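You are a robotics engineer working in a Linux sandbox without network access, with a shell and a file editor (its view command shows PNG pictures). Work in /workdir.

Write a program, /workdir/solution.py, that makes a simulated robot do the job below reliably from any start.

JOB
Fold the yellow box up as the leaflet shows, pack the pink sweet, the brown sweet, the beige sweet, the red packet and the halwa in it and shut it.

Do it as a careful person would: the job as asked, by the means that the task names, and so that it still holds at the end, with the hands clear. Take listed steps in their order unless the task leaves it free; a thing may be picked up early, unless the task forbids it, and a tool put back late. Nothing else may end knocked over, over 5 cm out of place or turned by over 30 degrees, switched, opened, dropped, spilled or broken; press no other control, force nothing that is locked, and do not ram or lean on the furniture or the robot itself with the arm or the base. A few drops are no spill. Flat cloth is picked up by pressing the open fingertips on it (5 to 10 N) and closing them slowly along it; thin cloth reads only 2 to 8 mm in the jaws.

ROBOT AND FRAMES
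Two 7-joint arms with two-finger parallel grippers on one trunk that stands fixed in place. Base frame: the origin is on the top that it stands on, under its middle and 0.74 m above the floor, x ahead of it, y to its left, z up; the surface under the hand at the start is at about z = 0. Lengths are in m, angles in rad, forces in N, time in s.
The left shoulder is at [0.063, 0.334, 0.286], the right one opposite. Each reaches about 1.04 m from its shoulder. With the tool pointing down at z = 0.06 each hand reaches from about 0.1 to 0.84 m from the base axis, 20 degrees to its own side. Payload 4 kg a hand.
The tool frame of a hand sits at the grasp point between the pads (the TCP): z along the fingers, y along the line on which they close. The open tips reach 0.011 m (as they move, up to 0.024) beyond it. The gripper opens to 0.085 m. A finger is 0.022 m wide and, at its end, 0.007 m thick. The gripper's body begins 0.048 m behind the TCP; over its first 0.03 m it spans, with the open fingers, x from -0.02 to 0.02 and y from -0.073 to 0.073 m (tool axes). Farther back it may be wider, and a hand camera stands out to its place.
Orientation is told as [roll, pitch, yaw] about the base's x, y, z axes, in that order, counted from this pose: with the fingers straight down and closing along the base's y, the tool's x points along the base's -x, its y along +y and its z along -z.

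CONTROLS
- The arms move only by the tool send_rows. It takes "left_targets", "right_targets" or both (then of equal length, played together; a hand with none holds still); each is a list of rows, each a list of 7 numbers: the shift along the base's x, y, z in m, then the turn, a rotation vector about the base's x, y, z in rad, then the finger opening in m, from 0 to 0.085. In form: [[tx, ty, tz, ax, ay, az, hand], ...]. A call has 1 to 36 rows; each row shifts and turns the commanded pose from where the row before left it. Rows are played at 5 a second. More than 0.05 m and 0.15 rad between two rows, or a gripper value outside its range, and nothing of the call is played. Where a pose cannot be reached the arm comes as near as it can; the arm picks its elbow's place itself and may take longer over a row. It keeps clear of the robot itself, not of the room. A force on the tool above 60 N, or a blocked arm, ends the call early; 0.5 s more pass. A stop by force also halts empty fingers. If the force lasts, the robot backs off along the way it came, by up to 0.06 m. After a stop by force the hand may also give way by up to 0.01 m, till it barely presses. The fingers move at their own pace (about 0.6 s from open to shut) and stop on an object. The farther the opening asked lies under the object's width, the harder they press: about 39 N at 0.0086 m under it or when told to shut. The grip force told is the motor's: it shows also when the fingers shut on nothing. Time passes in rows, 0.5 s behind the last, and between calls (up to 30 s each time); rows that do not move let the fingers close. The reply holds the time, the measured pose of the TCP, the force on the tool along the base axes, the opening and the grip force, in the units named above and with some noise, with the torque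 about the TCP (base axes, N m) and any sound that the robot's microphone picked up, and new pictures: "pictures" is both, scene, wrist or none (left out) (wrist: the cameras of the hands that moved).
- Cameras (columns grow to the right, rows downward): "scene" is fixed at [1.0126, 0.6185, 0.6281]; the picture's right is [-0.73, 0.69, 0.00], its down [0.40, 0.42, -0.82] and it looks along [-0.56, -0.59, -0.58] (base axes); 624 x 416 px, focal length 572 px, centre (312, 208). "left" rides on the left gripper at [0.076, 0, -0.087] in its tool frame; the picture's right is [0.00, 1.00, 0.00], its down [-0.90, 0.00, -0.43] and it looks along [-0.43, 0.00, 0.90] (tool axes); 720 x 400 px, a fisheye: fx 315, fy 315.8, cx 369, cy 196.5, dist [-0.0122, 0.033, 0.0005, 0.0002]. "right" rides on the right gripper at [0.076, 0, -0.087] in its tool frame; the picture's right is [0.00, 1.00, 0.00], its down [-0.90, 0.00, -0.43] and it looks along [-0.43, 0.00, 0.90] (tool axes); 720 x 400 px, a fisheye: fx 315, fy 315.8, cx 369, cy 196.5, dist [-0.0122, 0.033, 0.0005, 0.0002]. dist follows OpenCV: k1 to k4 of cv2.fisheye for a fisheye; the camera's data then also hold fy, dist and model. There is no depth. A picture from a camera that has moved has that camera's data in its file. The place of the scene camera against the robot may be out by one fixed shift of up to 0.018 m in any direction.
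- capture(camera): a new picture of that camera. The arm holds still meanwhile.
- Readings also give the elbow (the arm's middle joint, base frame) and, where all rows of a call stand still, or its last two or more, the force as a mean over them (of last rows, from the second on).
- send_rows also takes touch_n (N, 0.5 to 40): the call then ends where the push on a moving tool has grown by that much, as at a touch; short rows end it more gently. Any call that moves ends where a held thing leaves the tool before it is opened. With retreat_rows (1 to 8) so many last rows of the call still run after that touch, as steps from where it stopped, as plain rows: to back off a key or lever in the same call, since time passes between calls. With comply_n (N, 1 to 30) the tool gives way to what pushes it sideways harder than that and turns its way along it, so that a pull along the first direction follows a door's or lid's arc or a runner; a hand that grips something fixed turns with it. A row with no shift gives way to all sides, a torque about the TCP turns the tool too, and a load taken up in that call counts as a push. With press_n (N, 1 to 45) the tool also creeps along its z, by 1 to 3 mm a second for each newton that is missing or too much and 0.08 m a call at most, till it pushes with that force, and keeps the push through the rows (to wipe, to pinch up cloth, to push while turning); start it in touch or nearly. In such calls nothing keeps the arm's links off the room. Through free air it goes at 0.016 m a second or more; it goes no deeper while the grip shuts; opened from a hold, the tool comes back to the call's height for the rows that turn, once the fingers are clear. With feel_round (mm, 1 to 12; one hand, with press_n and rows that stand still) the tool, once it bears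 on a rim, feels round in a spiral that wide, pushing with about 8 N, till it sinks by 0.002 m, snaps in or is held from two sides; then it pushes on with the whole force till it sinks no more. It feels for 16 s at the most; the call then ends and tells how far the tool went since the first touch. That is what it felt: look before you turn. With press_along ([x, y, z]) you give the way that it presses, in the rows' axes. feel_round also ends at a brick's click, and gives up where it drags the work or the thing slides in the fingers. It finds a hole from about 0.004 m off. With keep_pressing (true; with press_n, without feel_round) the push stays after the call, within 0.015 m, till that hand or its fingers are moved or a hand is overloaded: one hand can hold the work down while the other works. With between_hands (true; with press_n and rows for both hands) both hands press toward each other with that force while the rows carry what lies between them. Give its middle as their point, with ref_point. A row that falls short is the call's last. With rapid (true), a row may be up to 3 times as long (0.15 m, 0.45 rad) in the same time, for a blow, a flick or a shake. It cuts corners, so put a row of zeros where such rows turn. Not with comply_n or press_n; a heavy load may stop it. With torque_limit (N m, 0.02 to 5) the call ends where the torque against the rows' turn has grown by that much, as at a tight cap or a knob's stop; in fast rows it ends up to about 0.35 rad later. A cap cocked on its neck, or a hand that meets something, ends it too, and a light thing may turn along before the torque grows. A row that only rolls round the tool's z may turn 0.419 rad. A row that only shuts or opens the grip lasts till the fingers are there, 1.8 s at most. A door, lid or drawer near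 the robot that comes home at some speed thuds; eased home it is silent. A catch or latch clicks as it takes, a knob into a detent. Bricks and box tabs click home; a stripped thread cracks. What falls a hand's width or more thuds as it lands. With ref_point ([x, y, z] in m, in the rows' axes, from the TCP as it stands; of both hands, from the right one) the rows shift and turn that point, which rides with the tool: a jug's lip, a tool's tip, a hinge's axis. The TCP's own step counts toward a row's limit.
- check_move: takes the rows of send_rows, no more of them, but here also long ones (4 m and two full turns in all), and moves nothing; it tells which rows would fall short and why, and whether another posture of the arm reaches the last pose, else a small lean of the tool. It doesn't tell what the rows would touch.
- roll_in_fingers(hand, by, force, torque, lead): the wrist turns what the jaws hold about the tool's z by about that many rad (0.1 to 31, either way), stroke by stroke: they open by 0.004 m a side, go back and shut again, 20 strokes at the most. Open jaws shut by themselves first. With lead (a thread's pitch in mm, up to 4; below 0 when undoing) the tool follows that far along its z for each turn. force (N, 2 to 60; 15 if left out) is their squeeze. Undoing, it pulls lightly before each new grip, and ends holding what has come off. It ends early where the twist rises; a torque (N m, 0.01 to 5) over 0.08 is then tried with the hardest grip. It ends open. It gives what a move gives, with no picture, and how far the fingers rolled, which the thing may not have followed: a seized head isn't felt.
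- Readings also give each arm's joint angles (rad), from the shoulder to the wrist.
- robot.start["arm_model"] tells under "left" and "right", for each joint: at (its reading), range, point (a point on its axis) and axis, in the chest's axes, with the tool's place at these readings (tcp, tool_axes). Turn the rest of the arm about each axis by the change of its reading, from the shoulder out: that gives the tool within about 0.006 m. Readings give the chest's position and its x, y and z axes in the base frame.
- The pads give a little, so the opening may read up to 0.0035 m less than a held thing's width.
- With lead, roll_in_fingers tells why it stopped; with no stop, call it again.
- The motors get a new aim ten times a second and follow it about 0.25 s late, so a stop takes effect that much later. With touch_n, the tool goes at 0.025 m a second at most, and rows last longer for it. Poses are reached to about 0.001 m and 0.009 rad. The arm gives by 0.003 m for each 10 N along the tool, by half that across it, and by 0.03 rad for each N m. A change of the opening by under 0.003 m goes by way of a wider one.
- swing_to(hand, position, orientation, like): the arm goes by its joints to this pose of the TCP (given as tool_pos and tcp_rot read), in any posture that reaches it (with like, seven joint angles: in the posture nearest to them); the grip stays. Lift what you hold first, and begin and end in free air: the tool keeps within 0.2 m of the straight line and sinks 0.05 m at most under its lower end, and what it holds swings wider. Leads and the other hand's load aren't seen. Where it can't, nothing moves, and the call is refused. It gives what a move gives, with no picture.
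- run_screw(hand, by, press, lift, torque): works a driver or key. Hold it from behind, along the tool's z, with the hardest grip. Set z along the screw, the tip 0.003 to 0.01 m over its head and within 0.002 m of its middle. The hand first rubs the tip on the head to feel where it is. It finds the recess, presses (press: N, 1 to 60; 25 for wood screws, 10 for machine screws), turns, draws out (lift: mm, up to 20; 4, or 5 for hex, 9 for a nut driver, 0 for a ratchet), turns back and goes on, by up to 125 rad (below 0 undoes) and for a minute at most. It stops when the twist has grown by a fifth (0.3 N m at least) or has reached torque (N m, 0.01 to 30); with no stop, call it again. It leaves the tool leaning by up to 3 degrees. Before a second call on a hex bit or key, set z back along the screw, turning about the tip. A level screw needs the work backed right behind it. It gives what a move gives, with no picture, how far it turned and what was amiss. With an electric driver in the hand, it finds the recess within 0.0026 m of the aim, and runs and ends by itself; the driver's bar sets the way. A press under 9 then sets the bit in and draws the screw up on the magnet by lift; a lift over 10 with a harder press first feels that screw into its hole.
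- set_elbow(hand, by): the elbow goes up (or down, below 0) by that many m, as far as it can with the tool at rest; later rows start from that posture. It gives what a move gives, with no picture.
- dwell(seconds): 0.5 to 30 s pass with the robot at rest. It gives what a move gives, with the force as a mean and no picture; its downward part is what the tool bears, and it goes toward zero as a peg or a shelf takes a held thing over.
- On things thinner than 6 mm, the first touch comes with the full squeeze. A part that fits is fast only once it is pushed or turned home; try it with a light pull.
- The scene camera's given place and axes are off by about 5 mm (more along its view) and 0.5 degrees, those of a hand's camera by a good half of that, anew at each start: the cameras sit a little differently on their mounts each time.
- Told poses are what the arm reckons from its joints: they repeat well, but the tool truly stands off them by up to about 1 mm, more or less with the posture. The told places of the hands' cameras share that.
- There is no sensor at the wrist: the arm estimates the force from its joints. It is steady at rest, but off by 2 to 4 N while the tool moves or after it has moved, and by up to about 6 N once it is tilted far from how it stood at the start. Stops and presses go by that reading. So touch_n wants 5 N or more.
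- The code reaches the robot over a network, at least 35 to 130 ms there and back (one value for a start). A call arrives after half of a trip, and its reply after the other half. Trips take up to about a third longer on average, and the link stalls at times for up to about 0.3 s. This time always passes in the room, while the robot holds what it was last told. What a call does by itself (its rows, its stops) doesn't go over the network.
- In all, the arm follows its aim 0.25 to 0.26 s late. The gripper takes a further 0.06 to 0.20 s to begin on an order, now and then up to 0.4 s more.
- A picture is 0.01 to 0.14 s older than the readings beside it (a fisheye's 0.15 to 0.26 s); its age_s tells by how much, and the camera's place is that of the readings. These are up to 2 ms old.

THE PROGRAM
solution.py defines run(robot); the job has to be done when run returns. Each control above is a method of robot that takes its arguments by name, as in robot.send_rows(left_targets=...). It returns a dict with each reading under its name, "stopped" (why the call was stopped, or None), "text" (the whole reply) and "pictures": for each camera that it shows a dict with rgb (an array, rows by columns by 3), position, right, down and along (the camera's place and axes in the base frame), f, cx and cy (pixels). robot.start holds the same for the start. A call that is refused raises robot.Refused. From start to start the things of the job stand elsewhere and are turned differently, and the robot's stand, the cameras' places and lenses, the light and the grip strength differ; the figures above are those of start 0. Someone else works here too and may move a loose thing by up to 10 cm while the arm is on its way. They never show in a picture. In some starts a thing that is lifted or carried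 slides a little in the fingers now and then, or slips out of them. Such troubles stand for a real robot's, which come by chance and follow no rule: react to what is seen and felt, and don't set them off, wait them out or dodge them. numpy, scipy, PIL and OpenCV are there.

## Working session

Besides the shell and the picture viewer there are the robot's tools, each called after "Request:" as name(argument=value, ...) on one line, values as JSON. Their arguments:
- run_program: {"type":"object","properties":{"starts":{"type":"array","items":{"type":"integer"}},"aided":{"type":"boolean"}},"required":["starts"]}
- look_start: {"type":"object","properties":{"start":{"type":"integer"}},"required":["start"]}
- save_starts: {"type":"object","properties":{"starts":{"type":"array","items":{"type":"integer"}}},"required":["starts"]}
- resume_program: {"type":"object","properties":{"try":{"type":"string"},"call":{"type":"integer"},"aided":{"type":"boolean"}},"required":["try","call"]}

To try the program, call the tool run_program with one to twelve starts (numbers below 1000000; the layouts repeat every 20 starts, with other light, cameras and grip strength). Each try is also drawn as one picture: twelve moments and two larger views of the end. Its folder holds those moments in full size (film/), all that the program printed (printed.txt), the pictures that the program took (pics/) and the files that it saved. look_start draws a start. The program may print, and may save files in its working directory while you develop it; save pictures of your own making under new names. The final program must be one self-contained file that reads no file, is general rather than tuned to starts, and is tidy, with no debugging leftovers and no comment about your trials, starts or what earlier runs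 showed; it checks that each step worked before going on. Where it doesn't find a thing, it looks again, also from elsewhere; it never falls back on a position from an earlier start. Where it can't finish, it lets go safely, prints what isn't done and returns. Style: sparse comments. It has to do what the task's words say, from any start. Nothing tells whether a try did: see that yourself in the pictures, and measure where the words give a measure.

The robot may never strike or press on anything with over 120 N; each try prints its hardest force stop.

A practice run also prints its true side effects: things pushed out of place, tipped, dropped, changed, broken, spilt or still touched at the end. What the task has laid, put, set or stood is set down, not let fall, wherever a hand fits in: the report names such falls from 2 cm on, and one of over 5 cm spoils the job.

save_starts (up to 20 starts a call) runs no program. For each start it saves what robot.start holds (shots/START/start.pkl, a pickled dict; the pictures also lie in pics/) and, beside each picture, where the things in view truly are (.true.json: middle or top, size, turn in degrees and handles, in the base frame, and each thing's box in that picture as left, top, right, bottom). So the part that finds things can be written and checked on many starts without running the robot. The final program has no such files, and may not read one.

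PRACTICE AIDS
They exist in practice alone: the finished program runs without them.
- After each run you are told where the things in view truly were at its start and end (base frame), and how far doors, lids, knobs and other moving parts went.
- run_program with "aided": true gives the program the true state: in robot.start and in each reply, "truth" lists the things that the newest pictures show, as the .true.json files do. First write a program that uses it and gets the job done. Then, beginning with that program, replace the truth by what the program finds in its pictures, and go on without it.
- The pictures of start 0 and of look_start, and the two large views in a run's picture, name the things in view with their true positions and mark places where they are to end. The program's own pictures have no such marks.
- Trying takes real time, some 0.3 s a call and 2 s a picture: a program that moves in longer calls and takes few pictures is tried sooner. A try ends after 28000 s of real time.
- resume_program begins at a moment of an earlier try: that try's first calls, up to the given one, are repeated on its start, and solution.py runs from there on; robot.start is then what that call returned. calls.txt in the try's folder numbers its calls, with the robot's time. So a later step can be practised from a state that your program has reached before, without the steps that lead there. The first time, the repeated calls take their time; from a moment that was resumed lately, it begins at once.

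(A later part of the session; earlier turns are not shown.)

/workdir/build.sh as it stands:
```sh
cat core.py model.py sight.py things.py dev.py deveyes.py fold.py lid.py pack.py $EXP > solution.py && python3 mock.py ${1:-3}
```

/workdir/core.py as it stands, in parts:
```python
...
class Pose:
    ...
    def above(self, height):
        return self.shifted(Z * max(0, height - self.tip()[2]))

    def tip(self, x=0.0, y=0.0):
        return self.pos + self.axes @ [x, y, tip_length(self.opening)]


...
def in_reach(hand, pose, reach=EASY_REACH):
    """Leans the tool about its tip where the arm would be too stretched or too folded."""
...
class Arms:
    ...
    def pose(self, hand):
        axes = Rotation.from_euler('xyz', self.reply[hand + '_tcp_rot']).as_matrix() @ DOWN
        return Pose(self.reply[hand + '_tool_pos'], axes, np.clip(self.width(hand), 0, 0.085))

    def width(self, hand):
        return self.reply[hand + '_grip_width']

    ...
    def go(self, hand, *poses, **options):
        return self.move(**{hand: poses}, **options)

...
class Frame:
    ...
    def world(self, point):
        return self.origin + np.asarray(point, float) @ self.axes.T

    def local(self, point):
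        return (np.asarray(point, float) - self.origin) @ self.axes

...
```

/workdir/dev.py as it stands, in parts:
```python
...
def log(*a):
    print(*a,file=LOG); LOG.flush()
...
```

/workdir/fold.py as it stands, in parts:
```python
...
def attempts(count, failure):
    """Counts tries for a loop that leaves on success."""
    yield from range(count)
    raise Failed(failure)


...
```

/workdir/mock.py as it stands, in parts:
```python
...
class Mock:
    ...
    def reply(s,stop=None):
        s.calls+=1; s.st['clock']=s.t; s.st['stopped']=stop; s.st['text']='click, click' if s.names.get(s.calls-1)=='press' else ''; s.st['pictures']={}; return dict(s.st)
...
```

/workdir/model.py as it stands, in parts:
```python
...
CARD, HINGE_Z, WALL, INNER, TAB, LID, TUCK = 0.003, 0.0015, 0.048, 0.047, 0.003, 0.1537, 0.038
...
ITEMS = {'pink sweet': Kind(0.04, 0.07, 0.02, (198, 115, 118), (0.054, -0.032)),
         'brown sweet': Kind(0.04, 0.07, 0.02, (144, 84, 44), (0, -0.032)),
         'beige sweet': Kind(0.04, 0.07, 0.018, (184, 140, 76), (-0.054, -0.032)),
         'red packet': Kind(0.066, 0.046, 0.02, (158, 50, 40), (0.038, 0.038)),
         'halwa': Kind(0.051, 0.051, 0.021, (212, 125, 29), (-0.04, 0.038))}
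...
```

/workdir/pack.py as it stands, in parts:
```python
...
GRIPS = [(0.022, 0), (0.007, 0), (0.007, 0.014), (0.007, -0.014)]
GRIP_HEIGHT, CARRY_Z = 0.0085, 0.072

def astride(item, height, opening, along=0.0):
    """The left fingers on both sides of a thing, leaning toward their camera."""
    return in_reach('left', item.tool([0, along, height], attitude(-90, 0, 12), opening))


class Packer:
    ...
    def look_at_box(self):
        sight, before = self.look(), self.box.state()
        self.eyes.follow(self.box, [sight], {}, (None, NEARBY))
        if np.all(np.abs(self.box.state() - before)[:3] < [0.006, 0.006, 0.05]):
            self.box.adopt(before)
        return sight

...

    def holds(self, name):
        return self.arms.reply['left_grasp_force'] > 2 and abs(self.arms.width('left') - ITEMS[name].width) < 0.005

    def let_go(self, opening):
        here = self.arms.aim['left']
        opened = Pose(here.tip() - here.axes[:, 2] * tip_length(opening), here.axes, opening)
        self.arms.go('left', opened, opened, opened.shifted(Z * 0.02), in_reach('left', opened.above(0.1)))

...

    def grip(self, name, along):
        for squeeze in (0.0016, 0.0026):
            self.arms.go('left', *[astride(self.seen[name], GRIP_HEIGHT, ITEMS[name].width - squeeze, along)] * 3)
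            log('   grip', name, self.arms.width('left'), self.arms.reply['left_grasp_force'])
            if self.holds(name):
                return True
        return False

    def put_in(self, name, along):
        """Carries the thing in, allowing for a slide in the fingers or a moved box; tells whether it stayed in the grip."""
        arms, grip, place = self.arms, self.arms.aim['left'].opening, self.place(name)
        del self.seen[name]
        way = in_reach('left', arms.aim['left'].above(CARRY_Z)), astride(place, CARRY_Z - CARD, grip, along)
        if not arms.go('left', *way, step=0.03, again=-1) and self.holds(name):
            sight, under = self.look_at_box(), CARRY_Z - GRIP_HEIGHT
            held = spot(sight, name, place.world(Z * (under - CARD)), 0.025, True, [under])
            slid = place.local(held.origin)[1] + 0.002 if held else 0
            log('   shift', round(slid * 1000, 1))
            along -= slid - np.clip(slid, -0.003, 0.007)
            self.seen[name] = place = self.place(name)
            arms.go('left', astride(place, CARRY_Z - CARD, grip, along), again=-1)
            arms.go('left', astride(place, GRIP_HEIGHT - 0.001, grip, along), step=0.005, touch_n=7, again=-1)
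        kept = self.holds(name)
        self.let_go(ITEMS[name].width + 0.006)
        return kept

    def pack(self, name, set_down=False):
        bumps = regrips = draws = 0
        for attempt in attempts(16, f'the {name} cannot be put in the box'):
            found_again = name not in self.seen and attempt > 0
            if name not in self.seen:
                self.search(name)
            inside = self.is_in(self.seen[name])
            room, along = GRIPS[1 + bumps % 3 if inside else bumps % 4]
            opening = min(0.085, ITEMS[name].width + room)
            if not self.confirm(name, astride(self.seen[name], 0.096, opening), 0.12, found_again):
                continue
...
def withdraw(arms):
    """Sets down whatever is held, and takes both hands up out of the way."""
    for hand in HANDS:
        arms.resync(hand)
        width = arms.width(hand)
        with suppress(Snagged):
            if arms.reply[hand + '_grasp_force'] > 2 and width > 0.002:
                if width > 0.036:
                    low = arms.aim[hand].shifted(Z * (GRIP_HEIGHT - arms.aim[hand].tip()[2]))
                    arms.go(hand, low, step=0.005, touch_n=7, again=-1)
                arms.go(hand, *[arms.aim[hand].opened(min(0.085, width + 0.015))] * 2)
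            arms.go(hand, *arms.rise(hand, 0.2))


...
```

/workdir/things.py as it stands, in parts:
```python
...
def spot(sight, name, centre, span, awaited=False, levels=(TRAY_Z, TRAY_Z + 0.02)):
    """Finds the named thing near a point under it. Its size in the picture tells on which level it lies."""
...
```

```bash
cd /workdir && python3 - <<'EOF'
s=open('pack.py').read()
a=s.index("    def holds(self, name):"); b=s.index("    def let_go(")
s=s[:a]+'''    def holds(self, name, force=1):
        return self.arms.reply['left_grasp_force'] > force and abs(self.arms.width('left') - ITEMS[name].width) < 0.005

'''+s[b:]
a=s.index("    def grip(self, name, along):"); b=s.index("    def pack(self, name")
s=s[:a]+'''    def grip(self, name, along):
        """Squeezes till the hold is sure, but too light to leave a dent."""
        for squeeze in (0.0016, 0.0026):
            self.arms.go('left', *[astride(self.seen[name], GRIP_HEIGHT, ITEMS[name].width - squeeze, along)] * 3)
            log('   grip', name, self.arms.width('left'), self.arms.reply['left_grasp_force'])
            if self.holds(name, 3.3):
                break
        return self.holds(name)

    def put_in(self, name, along):
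        """Carries the thing in, allowing for a slide in the fingers or a moved box; tells whether it stayed in the grip."""
        arms, grip = self.arms, self.arms.aim['left'].opening
        del self.seen[name]
        for attempt in attempts(4, f'the {name} does not go down into its place'):
            place = self.place(name)
            way = in_reach('left', arms.aim['left'].above(CARRY_Z)), astride(place, CARRY_Z - CARD, grip, along)
            stopped = arms.go('left', *way, step=0.03, again=-1)
            if not self.holds(name):
                break
            if stopped:
                continue
            sight, under = self.look_at_box(), CARRY_Z - GRIP_HEIGHT
            held = spot(sight, name, place.world(Z * (under - CARD)), 0.025, True, [under])
            slid = place.local(held.origin)[1] + 0.002 if held else 0
            log('   shift', round(slid * 1000, 1))
            along -= slid - np.clip(slid, -0.003, 0.007)
            self.seen[name] = place = self.place(name)
            arms.go('left', astride(place, CARRY_Z - CARD, grip, along), again=-1)
            arms.go('left', astride(place, GRIP_HEIGHT - 0.001, grip, along), step=0.005, touch_n=7 + 3 * attempt, again=-1)
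            if not self.holds(name) or arms.pose('left').tip()[2] < LET_GO_Z + 0.007 * attempt:
                break
        kept = self.holds(name)
        self.let_go(ITEMS[name].width + 0.006)
        return kept

'''+s[b:]
s=s.replace("GRIP_HEIGHT, CARRY_Z = 0.0085, 0.072","GRIP_HEIGHT, LET_GO_Z, CARRY_Z = 0.0085, 0.028, 0.072")
s=s.replace("if arms.reply[hand + '_grasp_force'] > 2 and width > 0.002:","if arms.reply[hand + '_grasp_force'] > 1 and width > 0.002:")
open('pack.py','w').write(s)
EOF
sh build.sh 3 | tail -3; cat mock.py | head -60
```

```text
call 47 prise gap 4 link body [0.594 0.03  0.023] [ 0.538 -0.025  0.003]
call 48 prise gap 2 link body [0.593 0.024 0.048] [ 0.538 -0.025  0.003]
call 49 prise gap 14 link body [0.596 0.035 0.066] [ 0.538 -0.025  0.003]
import sys, pickle, json, numpy as np, runpy, os
from scipy.spatial.transform import Rotation as R
class Refused(Exception): pass
class Mock:
    Refused=Refused
    def __init__(s,n):
        s.start=pickle.load(open(f'/workdir/shots/{n}/start.pkl','rb'))
        s.start['truth']=sum([json.load(open(f'/workdir/shots/{n}/pics/000_{c}.true.json'))['things'] for c in ('scene',)],[])
        s.st=dict(s.start); s.t=0; s.calls=0; s.pics=0; s.track=[]; s.names={}
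    def reply(s,stop=None):
        s.calls+=1; s.st['clock']=s.t; s.st['stopped']=stop; s.st['text']='click, click' if s.names.get(s.calls-1)=='press' else ''; s.st['pictures']={}; return dict(s.st)
    def send_rows(s,left_targets=None,right_targets=None,**k):
        if left_targets and right_targets: assert len(left_targets)==len(right_targets)
        n=len(left_targets or right_targets); assert 1<=n<=36
        for i in range(n):
            for h,rows in (('left',left_targets),('right',right_targets)):
                if not rows: continue
                r=rows[i]; json.dumps(r)
                assert np.linalg.norm(r[:3])<=0.05 and np.linalg.norm(r[3:6])<=0.15 and 0<=r[6]<=0.085,r
                s.st[h+'_tool_pos']=list(np.add(s.st[h+'_tool_pos'],r[:3]))
                s.st[h+'_tcp_rot']=list((R.from_rotvec(r[3:6])*R.from_euler('xyz',s.st[h+'_tcp_rot'])).as_euler('xyz'))
                s.st[h+'_grip_width']=r[6]; s.st[h+'_grasp_force']=5
            s.track.append((s.calls,{h:(s.st[h+'_tool_pos'],s.st[h+'_tcp_rot'],s.st[h+'_grip_width']) for h in('left','right')}))
        json.dumps(k); s.t+=0.2*n+0.6; import traceback; s.names[s.calls]=[f.name for f in traceback.extract_stack() if f.name not in('go','move','insist','send_rows')][-1]
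        return s.reply()
    def swing_to(s,hand,position,orientation,like=None):
        s.st[hand+'_tool_pos']=position; s.st[hand+'_tcp_rot']=orientation; s.t+=4; return s.reply()
    def dwell(s,seconds): s.t+=seconds; return s.reply()
    def set_elbow(s,hand,by): return s.reply()
    def check_move(s,**k): return {'text':''}
    def capture(s,camera):
        s.pics+=1; return {'pictures':{camera:s.start['pictures'][camera]},'truth':s.start['truth'],'text':'','stopped':None}
if __name__=='__main__':
    os.makedirs('/tmp/m',exist_ok=True); os.chdir('/tmp/m')
    m=Mock(int(sys.argv[1])); runpy.run_path('/workdir/solution.py')['run'](m); print('ok: t=%.0f calls=%d pics=%d'%(m.t,m.calls,m.pics))
    pickle.dump(m.track,open('/tmp/m/track.pkl','wb'))
    import shape; sys.path.insert(0,'/workdir')
    worst={}
    for call,st in m.track:
        l,r=st['left'],st['right']
        if np.linalg.norm(np.subtract(l[0],r[0]))<0.3:
            g=shape.gap(l,r)
            if g[0]<worst.get(call,(0.015,))[0]: worst[call]=g+(np.round(l[0],3),np.round(r[0],3))
    for c,g in worst.items(): print('call',c+1,m.names[c],'gap %.0f'%(g[0]*1000),*g[1:])
```

```bash
cd /workdir && python3 final.py; mkdir -p old/v060 && cp solution.py old/v060/final_solution.py && cp core.py model.py sight.py things.py fold.py lid.py pack.py old/v060/ && wc solution.py && diff old/v058/final_solution.py solution.py
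```

```text
unused local sign cutting_plan
unused local name __init__
unused local state score
unused local reach score
unused local state misfit
unused local bleed misfit
unused local turns search
unused local shifts search
unused local maps search
unused local side slide
unused local axes slide
unused local eyes survey
unused local force prise
unused local force fold_over
unused local radius fold_over
unused local eyes get_ready
unused local box get_ready
unused globals []
unused methods []
1325 lines, longest 132
 1325  7776 64406 solution.py
1096c1096
< GRIP_HEIGHT, CARRY_Z = 0.0085, 0.072
---
> GRIP_HEIGHT, LET_GO_Z, CARRY_Z = 0.0085, 0.028, 0.072
1171,1172c1171,1172
<     def holds(self, name):
<         return self.arms.reply['left_grasp_force'] > 2 and abs(self.arms.width('left') - ITEMS[name].width) < 0.005
---
>     def holds(self, name, force=1):
>         return self.arms.reply['left_grasp_force'] > force and abs(self.arms.width('left') - ITEMS[name].width) < 0.005
1200a1201
>         """Squeezes till the hold is sure, but too light to leave a dent."""
1203,1205c1204,1206
<             if self.holds(name):
<                 return True
<         return False
---
>             if self.holds(name, 3.3):
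>                 break
>         return self.holds(name)
1209c1210
<         arms, grip, place = self.arms, self.arms.aim['left'].opening, self.place(name)
---
>         arms, grip = self.arms, self.arms.aim['left'].opening
1211,1212c1212,1219
<         way = in_reach('left', arms.aim['left'].above(CARRY_Z)), astride(place, CARRY_Z - CARD, grip, along)
<         if not arms.go('left', *way, step=0.03, again=-1) and self.holds(name):
---
>         for attempt in attempts(4, f'the {name} does not go down into its place'):
>             place = self.place(name)
>             way = in_reach('left', arms.aim['left'].above(CARRY_Z)), astride(place, CARRY_Z - CARD, grip, along)
>             stopped = arms.go('left', *way, step=0.03, again=-1)
>             if not self.holds(name):
>                 break
>             if stopped:
>                 continue
1219c1226,1228
<             arms.go('left', astride(place, GRIP_HEIGHT - 0.001, grip, along), step=0.005, touch_n=7, again=-1)
---
>             arms.go('left', astride(place, GRIP_HEIGHT - 0.001, grip, along), step=0.005, touch_n=7 + 3 * attempt, again=-1)
>             if not self.holds(name) or arms.pose('left').tip()[2] < LET_GO_Z + 0.007 * attempt:
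>                 break
1283c1292
<             if arms.reply[hand + '_grasp_force'] > 2 and width > 0.002:
---
>             if arms.reply[hand + '_grasp_force'] > 1 and width > 0.002:
```

Request:
run_program(starts=[141,150,151,152,153,154,155,156,157,158,159])

```text
start 141: the program ran to its end; ended at 698 s after 304 calls; force stops 0; side effects: none; picture: runs/060_start141/film.png
truly, at the start (base frame, m): yellow box middle [0.553, -0.084, 0.002], turned -152.0 degrees; sweet middle [0.465, 0.377, 0.014], turned 179.0 degrees; yellow box inside top [0.554, -0.086, 0.003], turned -152.0 degrees; sweet middle [0.37, 0.378, 0.014], turned 179.0 degrees; sweet middle [0.275, 0.38, 0.013], turned 179.0 degrees; red packet middle [0.324, 0.461, 0.014], turned 179.0 degrees; halwa middle [0.424, 0.459, 0.015], turned 89.0 degrees; sweet box leaflet middle [0.265, -0.082, 0.133], turned 97.0 degrees; yellow box right front ear middle [0.396, -0.046, 0.002], turned to -0.0 degrees (shut 90.0, open 0.0); sweet tray middle [0.373, 0.42, 0.005], turned 89.0 degrees; yellow box inner wall middle [0.479, 0.057, 0.002], turned to -0.0 degrees (shut 90.0, open 0.0); yellow box wall top middle [0.491, 0.033, 0.002], turned to -0.0 degrees (shut 90.0, open 0.0); yellow box front wall middle [0.504, 0.009, 0.002], turned to -0.0 degrees (shut 90.0, open 0.0); yellow box right side middle [0.446, -0.141, 0.002], turned to 0.0 degrees (shut 90.0, open 0.0); yellow box left front ear middle [0.61, 0.067, 0.002], turned to -0.0 degrees (shut 90.0, open 0.0); yellow box left side middle [0.66, -0.028, 0.002], turned to 0.0 degrees (shut 90.0, open 0.0)
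truly, at the end (base frame, m): yellow box inside top [0.577, -0.046, 0.003], turned 180.0 degrees; yellow box wall top middle [0.577, 0.035, 0.05], turned to 83.8 degrees (shut 90.0, open 0.0); yellow box front wall middle [0.578, 0.038, 0.026], turned to 89.4 degrees (shut 90.0, open 0.0); yellow box inner wall middle [0.577, 0.031, 0.027], turned to 95.3 degrees (shut 90.0, open 0.0); yellow box lid flap middle [0.577, 0.027, 0.028], turned to 88.6 degrees (shut 90.0, open 0.0); yellow box lid middle [0.577, -0.049, 0.048], turned to 91.5 degrees (shut 90.0, open 0.0); yellow box back wall middle [0.577, -0.126, 0.026], turned to 89.4 degrees (shut 90.0, open 0.0); yellow box left back ear middle [0.646, -0.123, 0.026], turned to 89.5 degrees (shut 90.0, open 0.0); yellow box right side middle [0.48, -0.043, 0.026], turned to 89.3 degrees (shut 90.0, open 0.0); yellow box left lid wing middle [0.666, -0.047, 0.03], turned to 100.0 degrees (shut 90.0, open 0.0); yellow box left side middle [0.674, -0.044, 0.026], turned to 89.3 degrees (shut 90.0, open 0.0); sweet box leaflet middle [0.265, -0.082, 0.133], turned 97.0 degrees; sweet tray middle [0.373, 0.42, 0.005], turned 89.0 degrees
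truly, parts that move: yellow box right front ear turns from 90 (shut) to 0 (open) degrees: -0 at the start, -65.3 to 144.6 on the way, 89.6 at the end; yellow box inner wall turns from 90 (shut) to 0 (open) degrees: -0 at the start, -0.4 to 145.2 on the way, 95.3 at the end; yellow box wall top turns from 90 (shut) to 0 (open) degrees: -0 at the start, -0 to 90.1 on the way, 83.8 at the end; yellow box front wall turns from 90 (shut) to 0 (open) degrees: -0 at the start, -0.3 to 90.6 on the way, 89.4 at the end; yellow box right side turns from 90 (shut) to 0 (open) degrees: 0 at the start, 0 to 156.8 on the way, 89.3 at the end; yellow box left front ear turns from 90 (shut) to 0 (open) degrees: -0 at the start, -69.3 to 142.6 on the way, 89.6 at the end; yellow box left side turns from 90 (shut) to 0 (open) degrees: 0 at the start, 0 to 158 on the way, 89.3 at the end; yellow box right back ear turns from 90 (shut) to 0 (open) degrees: 0 at the start, -65.2 to 146.4 on the way, 89.5 at the end
The box is folded, packed and shut.

start 150: the program ran to its end; ended at 622 s after 266 calls; force stops 0; side effects: none; picture: runs/060_start150/film.png
truly, at the start (base frame, m): yellow box middle [0.576, -0.124, 0.002], turned -167.0 degrees; sweet middle [0.374, 0.31, 0.014], turned -25.0 degrees; yellow box inside top [0.577, -0.125, 0.003], turned -167.0 degrees; sweet middle [0.459, 0.269, 0.014], turned -25.0 degrees; sweet middle [0.545, 0.229, 0.013], turned -25.0 degrees; red packet middle [0.467, 0.175, 0.014], turned -25.0 degrees; halwa middle [0.377, 0.218, 0.015], turned -115.0 degrees; yellow box right front ear middle [0.435, -0.046, 0.002], turned to -0.0 degrees (shut 90.0, open 0.0); sweet box leaflet middle [0.276, -0.16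, 0.133], turned 94.0 degrees; yellow box front wall middle [0.553, -0.021, 0.002], turned to -0.0 degrees (shut 90.0, open 0.0); yellow box right side middle [0.459, -0.151, 0.002], turned to 0.0 degrees (shut 90.0, open 0.0); yellow box wall top middle [0.547, 0.006, 0.002], turned to -0.0 degrees (shut 90.0, open 0.0); yellow box inner wall middle [0.541, 0.032, 0.002], turned to 0.0 degrees (shut 90.0, open 0.0); yellow box right back ear middle [0.482, -0.253, 0.002], turned to 0.0 degrees (shut 90.0, open 0.0); yellow box left front ear middle [0.67, 0.008, 0.002], turned to -0.0 degrees (shut 90.0, open 0.0); yellow box back wall middle [0.6, -0.227, 0.002], turned to -0.0 degrees (shut 90.0, open 0.0)
truly, at the end (base frame, m): yellow box inside top [0.575, -0.047, 0.003], turned -179.0 degrees; yellow box wall top middle [0.574, 0.033, 0.05], turned to 83.9 degrees (shut 90.0, open 0.0); yellow box front wall middle [0.574, 0.037, 0.026], turned to 89.5 degrees (shut 90.0, open 0.0); yellow box inner wall middle [0.574, 0.03, 0.027], turned to 95.7 degrees (shut 90.0, open 0.0); yellow box lid flap middle [0.574, 0.026, 0.026], turned to 86.8 degrees (shut 90.0, open 0.0); yellow box lid middle [0.575, -0.051, 0.048], turned to 92.7 degrees (shut 90.0, open 0.0); yellow box back wall middle [0.576, -0.127, 0.026], turned to 88.8 degrees (shut 90.0, open 0.0); yellow box left back ear middle [0.646, -0.123, 0.026], turned to 89.5 degrees (shut 90.0, open 0.0); yellow box right side middle [0.478, -0.047, 0.026], turned to 89.4 degrees (shut 90.0, open 0.0); yellow box left lid wing middle [0.665, -0.047, 0.029], turned to 96.6 degrees (shut 90.0, open 0.0); yellow box left side middle [0.671, -0.044, 0.026], turned to 89.4 degrees (shut 90.0, open 0.0); sweet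 tray middle [0.439, 0.232, 0.005], turned -115.0 degrees; sweet box leaflet middle [0.276, -0.16, 0.133], turned 94.0 degrees
truly, parts that move: yellow box right front ear turns from 90 (shut) to 0 (open) degrees: -0 at the start, -56.5 to 144.7 on the way, 89.6 at the end; yellow box front wall turns from 90 (shut) to 0 (open) degrees: -0 at the start, -0.3 to 90.6 on the way, 89.5 at the end; yellow box right side turns from 90 (shut) to 0 (open) degrees: 0 at the start, 0 to 154.1 on the way, 89.4 at the end; yellow box wall top turns from 90 (shut) to 0 (open) degrees: -0 at the start, -0 to 91.2 on the way, 83.9 at the end; yellow box inner wall turns from 90 (shut) to 0 (open) degrees: 0 at the start, -0.4 to 143.4 on the way, 95.7 at the end; yellow box right back ear turns from 90 (shut) to 0 (open) degrees: 0 at the start, -56.5 to 142.3 on the way, 89.5 at the end; yellow box left front ear turns from 90 (shut) to 0 (open) degrees: -0 at the start, -62.1 to 146.3 on the way, 89.6 at the end; yellow box back wall turns from 90 (shut) to 0 (open) degrees: -0 at the start, -0.8 to 90.5 on the way, 88.8 at the end
The box is folded, packed and shut.

start 151: the program ran to its end; ended at 629 s after 268 calls; force stops 0; side effects: none; picture: runs/060_start151/film.png
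truly, at the start (base frame, m): yellow box middle [0.6, 0.009, 0.002], turned 149.0 degrees; sweet middle [0.296, 0.451, 0.014], turned -13.0 degrees; yellow box inside top [0.599, 0.007, 0.003], turned 149.0 degrees; sweet middle [0.389, 0.429, 0.014], turned -13.0 degrees; sweet middle [0.481, 0.408, 0.013], turned -13.0 degrees; red packet middle [0.416, 0.339, 0.014], turned -13.0 degrees; halwa middle [0.318, 0.361, 0.015], turned -103.0 degrees; sweet box leaflet middle [0.263, -0.007, 0.133], turned 78.0 degrees; yellow box right back ear middle [0.442, -0.018, 0.002], turned to 0.0 degrees (shut 90.0, open 0.0); yellow box right side middle [0.497, 0.072, 0.002], turned to 0.0 degrees (shut 90.0, open 0.0); yellow box right lid wing middle [0.396, -0.112, 0.002], turned to 0.0 degrees (shut 90.0, open 0.0); sweet tray middle [0.376, 0.389, 0.005], turned -103.0 degrees; yellow box right front ear middle [0.553, 0.163, 0.002], turned to -0.0 degrees (shut 90.0, open 0.0); yellow box back wall middle [0.545, -0.082, 0.002], turned to -0.0 degrees (shut 90.0, open 0.0); yellow box lid middle [0.492, -0.167, 0.002], turned to 0.0 degrees (shut 90.0, open 0.0); yellow box front wall middle [0.655, 0.099, 0.002], turned to -0.0 degrees (shut 90.0, open 0.0)
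truly, at the end (base frame, m): yellow box inside top [0.577, -0.046, 0.003], turned 180.0 degrees; yellow box wall top middle [0.578, 0.034, 0.05], turned to 85.1 degrees (shut 90.0, open 0.0); yellow box front wall middle [0.578, 0.038, 0.026], turned to 89.4 degrees (shut 90.0, open 0.0); yellow box inner wall middle [0.578, 0.03, 0.027], turned to 94.0 degrees (shut 90.0, open 0.0); yellow box lid flap middle [0.578, 0.026, 0.026], turned to 86.8 degrees (shut 90.0, open 0.0); yellow box lid middle [0.577, -0.051, 0.048], turned to 93.1 degrees (shut 90.0, open 0.0); yellow box back wall middle [0.577, -0.127, 0.026], turned to 88.4 degrees (shut 90.0, open 0.0); yellow box left back ear middle [0.647, -0.123, 0.026], turned to 89.5 degrees (shut 90.0, open 0.0); yellow box right side middle [0.481, -0.044, 0.026], turned to 89.4 degrees (shut 90.0, open 0.0); yellow box left lid wing middle [0.667, -0.048, 0.029], turned to 97.7 degrees (shut 90.0, open 0.0); yellow box left side middle [0.674, -0.045, 0.026], turned to 89.4 degrees (shut 90.0, open 0.0); sweet box leaflet middle [0.263, -0.007, 0.133], turned 78.0 degrees; sweet tray middle [0.376, 0.389, 0.005], turned -103.0 degrees
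truly, parts that move: yellow box right back ear turns from 90 (shut) to 0 (open) degrees: 0 at the start, -63.1 to 142.7 on the way, 89.5 at the end; yellow box right side turns from 90 (shut) to 0 (open) degrees: 0 at the start, 0 to 156.1 on the way, 89.4 at the end; yellow box right lid wing turns from 90 (shut) to 0 (open) degrees: 0 at the start, 0 to 164 on the way, 95.8 at the end; yellow box right front ear turns from 90 (shut) to 0 (open) degrees: -0 at the start, -63.2 to 144 on the way, 89.6 at the end; yellow box back wall turns from 90 (shut) to 0 (open) degrees: -0 at the start, -0.1 to 90.5 on the way, 88.4 at the end; yellow box lid turns from 90 (shut) to 0 (open) degrees: 0 at the start, -0.2 to 93.1 on the way, 93.1 at the end; yellow box front wall turns from 90 (shut) to 0 (open) degrees: -0 at the start, -0.3 to 91.7 on the way, 89.4 at the end; yellow box left lid wing turns from 90 (shut) to 0 (open) degrees: 0 at the start, 0 to 167.6 on the way, 97.7 at the end
The box is folded, packed and shut.

start 152: the program ran to its end; ended at 650 s after 281 calls; force stops 0; side effects: none; picture: runs/060_start152/film.png
truly, at the start (base frame, m): yellow box middle [0.612, 0.002, 0.002], turned -171.0 degrees; sweet middle [0.491, 0.262, 0.014], turned 130.0 degrees; yellow box inside top [0.612, 0.001, 0.003], turned -171.0 degrees; sweet middle [0.43, 0.335, 0.014], turned 130.0 degrees; sweet middle [0.369, 0.408, 0.013], turned 130.0 degrees; red packet middle [0.463, 0.424, 0.014], turned 130.0 degrees; halwa middle [0.527, 0.347, 0.015], turned 40.0 degrees; sweet box leaflet middle [0.25, -0.098, 0.133], turned 98.0 degrees; yellow box right side middle [0.493, -0.016, 0.002], turned to 0.0 degrees (shut 90.0,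 open 0.0); yellow box right front ear middle [0.476, 0.09, 0.002], turned to -0.0 degrees (shut 90.0, open 0.0); yellow box right back ear middle [0.509, -0.12, 0.002], turned to 0.0 degrees (shut 90.0, open 0.0); sweet tray middle [0.464, 0.36, 0.005], turned 40.0 degrees; yellow box front wall middle [0.596, 0.107, 0.002], turned to -0.0 degrees (shut 90.0, open 0.0); yellow box wall top middle [0.592, 0.134, 0.002], turned to -0.0 degrees (shut 90.0, open 0.0); yellow box right lid wing middle [0.534, -0.221, 0.002], turned to 0.0 degrees (shut 90.0, open 0.0); yellow box back wall middle [0.628, -0.102, 0.002], turned to -0.0 degrees (shut 90.0, open 0.0)
truly, at the end (base frame, m): yellow box inside top [0.576, -0.046, 0.003], turned 180.0 degrees; yellow box wall top middle [0.577, 0.034, 0.05], turned to 84.1 degrees (shut 90.0, open 0.0); yellow box front wall middle [0.577, 0.038, 0.026], turned to 89.4 degrees (shut 90.0, open 0.0); yellow box inner wall middle [0.577, 0.03, 0.027], turned to 95.0 degrees (shut 90.0, open 0.0); yellow box lid flap middle [0.577, 0.026, 0.026], turned to 85.7 degrees (shut 90.0, open 0.0); yellow box lid middle [0.576, -0.051, 0.048], turned to 94.0 degrees (shut 90.0, open 0.0); yellow box back wall middle [0.576, -0.127, 0.026], turned to 87.5 degrees (shut 90.0, open 0.0); yellow box left back ear middle [0.646, -0.123, 0.026], turned to 89.4 degrees (shut 90.0, open 0.0); yellow box right side middle [0.48, -0.044, 0.026], turned to 89.5 degrees (shut 90.0, open 0.0); yellow box left lid wing middle [0.667, -0.049, 0.029], turned to 94.8 degrees (shut 90.0, open 0.0); yellow box left side middle [0.673, -0.045, 0.026], turned to 89.5 degrees (shut 90.0, open 0.0); sweet tray middle [0.464, 0.36, 0.005], turned 40.0 degrees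; sweet box leaflet middle [0.25, -0.098, 0.133], turned 98.0 degrees
truly, parts that move: yellow box right side turns from 90 (shut) to 0 (open) degrees: 0 at the start, 0 to 154.7 on the way, 89.5 at the end; yellow box right front ear turns from 90 (shut) to 0 (open) degrees: -0 at the start, -58.7 to 145.4 on the way, 89.6 at the end; yellow box right back ear turns from 90 (shut) to 0 (open) degrees: 0 at the start, -58.6 to 145.1 on the way, 89.5 at the end; yellow box front wall turns from 90 (shut) to 0 (open) degrees: -0 at the start, -0.3 to 90.6 on the way, 89.4 at the end; yellow box wall top turns from 90 (shut) to 0 (open) degrees: -0 at the start, -0 to 90.5 on the way, 84.1 at the end; yellow box right lid wing turns from 90 (shut) to 0 (open) degrees: 0 at the start, 0 to 160.3 on the way, 93.3 at the end; yellow box back wall turns from 90 (shut) to 0 (open) degrees: -0 at the start, -0.1 to 90.5 on the way, 87.5 at the end; yellow box lid turns from 90 (shut) to 0 (open) degrees: 0 at the start, -0.1 to 94 on the way, 94 at the end
The box is folded, packed and shut.

start 153: the program ran to its end; ended at 688 s after 287 calls; force stops 0; side effects: none; picture: runs/060_start153/film.png
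truly, at the start (base frame, m): yellow box middle [0.564, 0.013, 0.002], turned 152.0 degrees; sweet middle [0.621, 0.271, 0.014], turned -179.0 degrees; yellow box inside top [0.563, 0.011, 0.003], turned 152.0 degrees; sweet middle [0.526, 0.27, 0.014], turned -179.0 degrees; sweet middle [0.431, 0.269, 0.013], turned -179.0 degrees; red packet middle [0.478, 0.351, 0.014], turned -179.0 degrees; halwa middle [0.578, 0.353, 0.015], turned 91.0 degrees; sweet box leaflet middle [0.248, -0.042, 0.133], turned 75.0 degrees; yellow box right back ear middle [0.408, -0.023, 0.002], turned to 0.0 degrees (shut 90.0, open 0.0); yellow box right lid wing middle [0.367, -0.119, 0.002], turned to 0.0 degrees (shut 90.0, open 0.0); sweet tray middle [0.528, 0.312, 0.005], turned 91.0 degrees; yellow box back wall middle [0.514, -0.08, 0.002], turned to -0.0 degrees (shut 90.0, open 0.0); yellow box right side middle [0.458, 0.07, 0.002], turned to 0.0 degrees (shut 90.0, open 0.0); yellow box lid middle [0.466, -0.169, 0.002], turned to 0.0 degrees (shut 90.0, open 0.0); yellow box right front ear middle [0.509, 0.165, 0.002], turned to -0.0 degrees (shut 90.0, open 0.0); yellow box lid flap middle [0.42, -0.253, 0.002], turned to 0.0 degrees (shut 90.0, open 0.0)
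truly, at the end (base frame, m): yellow box inside top [0.574, -0.044, 0.003], turned -179.0 degrees; yellow box wall top middle [0.574, 0.036, 0.05], turned to 87.2 degrees (shut 90.0, open 0.0); yellow box front wall middle [0.573, 0.04, 0.026], turned to 89.4 degrees (shut 90.0, open 0.0); yellow box inner wall middle [0.574, 0.032, 0.026], turned to 92.0 degrees (shut 90.0, open 0.0); yellow box lid flap middle [0.574, 0.028, 0.027], turned to 86.5 degrees (shut 90.0, open 0.0); yellow box lid middle [0.574, -0.049, 0.048], turned to 93.2 degrees (shut 90.0, open 0.0); yellow box back wall middle [0.575, -0.125, 0.026], turned to 87.7 degrees (shut 90.0, open 0.0); yellow box left back ear middle [0.645, -0.12, 0.026], turned to 89.4 degrees (shut 90.0, open 0.0); yellow box right side middle [0.478, -0.043, 0.026], turned to 89.4 degrees (shut 90.0, open 0.0); yellow box left lid wing middle [0.665, -0.045, 0.03], turned to 95.6 degrees (shut 90.0, open 0.0); yellow box left side middle [0.671, -0.041, 0.026], turned to 89.4 degrees (shut 90.0, open 0.0); sweet tray middle [0.528, 0.312, 0.005], turned 91.0 degrees; sweet box leaflet middle [0.248, -0.042, 0.133], turned 75.0 degrees
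truly, parts that move: yellow box right back ear turns from 90 (shut) to 0 (open) degrees: 0 at the start, -69.5 to 141.9 on the way, 89.4 at the end; yellow box right lid wing turns from 90 (shut) to 0 (open) degrees: 0 at the start, 0 to 163.1 on the way, 95.5 at the end; yellow box back wall turns from 90 (shut) to 0 (open) degrees: -0 at the start, -0.2 to 90.5 on the way, 87.7 at the end; yellow box right side turns from 90 (shut) to 0 (open) degrees: 0 at the start, 0 to 158.1 on the way, 89.4 at the end; yellow box lid turns from 90 (shut) to 0 (open) degrees: 0 at the start, -0.2 to 93.2 on the way, 93.2 at the end; yellow box right front ear turns from 90 (shut) to 0 (open) degrees: -0 at the start, -69.6 to 145.4 on the way, 89.6 at the end; yellow box lid flap turns from 90 (shut) to 0 (open) degrees: 0 at the start, 0 to 110.7 on the way, 86.5 at the end; yellow box left lid wing turns from 90 (shut) to 0 (open) degrees: 0 at the start, 0 to 163.7 on the way, 95.6 at the end
The box is folded, packed and shut.

start 154: the program ran to its end; ended at 646 s after 275 calls; force stops 0; side effects: none; picture: runs/060_start154/film.png
truly, at the start (base frame, m): yellow box middle [0.546, 0.046, 0.002], turned 168.0 degrees; sweet middle [0.539, 0.415, 0.014], turned 173.0 degrees; yellow box inside top [0.545, 0.045, 0.003], turned 168.0 degrees; sweet middle [0.445, 0.428, 0.014], turned 173.0 degrees; sweet middle [0.351, 0.44, 0.013], turned 173.0 degrees; red packet middle [0.409, 0.515, 0.014], turned 173.0 degrees; halwa middle [0.508, 0.502, 0.015], turned 83.0 degrees; sweet box leaflet middle [0.196, -0.029, 0.133], turned 80.0 degrees; yellow box right side middle [0.427, 0.071, 0.002], turned to 0.0 degrees (shut 90.0, open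 0.0); yellow box right back ear middle [0.406, -0.032, 0.002], turned to 0.0 degrees (shut 90.0, open 0.0); sweet tray middle [0.453, 0.469, 0.005], turned 83.0 degrees; yellow box right front ear middle [0.449, 0.176, 0.002], turned to -0.0 degrees (shut 90.0, open 0.0); yellow box back wall middle [0.524, -0.057, 0.002], turned to -0.0 degrees (shut 90.0, open 0.0); yellow box right lid wing middle [0.395, -0.136, 0.002], turned to 0.0 degrees (shut 90.0, open 0.0); yellow box front wall middle [0.567, 0.15, 0.002], turned to -0.0 degrees (shut 90.0, open 0.0); yellow box wall top middle [0.573, 0.177, 0.002], turned to -0.0 degrees (shut 90.0, open 0.0)
truly, at the end (base frame, m): yellow box inside top [0.577, -0.047, 0.003], turned -180.0 degrees; yellow box wall top middle [0.576, 0.033, 0.05], turned to 84.4 degrees (shut 90.0, open 0.0); yellow box front wall middle [0.576, 0.036, 0.026], turned to 89.4 degrees (shut 90.0, open 0.0); yellow box inner wall middle [0.576, 0.029, 0.027], turned to 94.7 degrees (shut 90.0, open 0.0); yellow box lid flap middle [0.576, 0.026, 0.025], turned to 88.3 degrees (shut 90.0, open 0.0); yellow box lid middle [0.577, -0.051, 0.047], turned to 91.9 degrees (shut 90.0, open 0.0); yellow box back wall middle [0.577, -0.127, 0.026], turned to 90.0 degrees (shut 90.0, open 0.0); yellow box left back ear middle [0.647, -0.124, 0.026], turned to 89.6 degrees (shut 90.0, open 0.0); yellow box right side middle [0.48, -0.046, 0.026], turned to 89.4 degrees (shut 90.0, open 0.0); yellow box left lid wing middle [0.666, -0.048, 0.029], turned to 96.6 degrees (shut 90.0, open 0.0); yellow box left side middle [0.673, -0.045, 0.026], turned to 89.4 degrees (shut 90.0, open 0.0); sweet box leaflet middle [0.196, -0.029, 0.133], turned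 80.0 degrees
truly, parts that move: yellow box right side turns from 90 (shut) to 0 (open) degrees: 0 at the start, 0 to 154.4 on the way, 89.4 at the end; yellow box right back ear turns from 90 (shut) to 0 (open) degrees: 0 at the start, -57.4 to 143.9 on the way, 89.6 at the end; yellow box right front ear turns from 90 (shut) to 0 (open) degrees: -0 at the start, -57.4 to 145.4 on the way, 89.6 at the end; yellow box back wall turns from 90 (shut) to 0 (open) degrees: -0 at the start, -0.1 to 90.5 on the way, 90 at the end; yellow box right lid wing turns from 90 (shut) to 0 (open) degrees: 0 at the start, 0 to 166.8 on the way, 98 at the end; yellow box front wall turns from 90 (shut) to 0 (open) degrees: -0 at the start, -0.3 to 91.6 on the way, 89.4 at the end; yellow box wall top turns from 90 (shut) to 0 (open) degrees: -0 at the start, -0 to 90.7 on the way, 84.4 at the end; yellow box lid turns from 90 (shut) to 0 (open) degrees: 0 at the start, -0.2 to 91.9 on the way, 91.9 at the end
The box is folded, packed and shut.

start 155: the program ran to its end; ended at 644 s after 268 calls; force stops 0; side effects: none; picture: runs/060_start155/film.png
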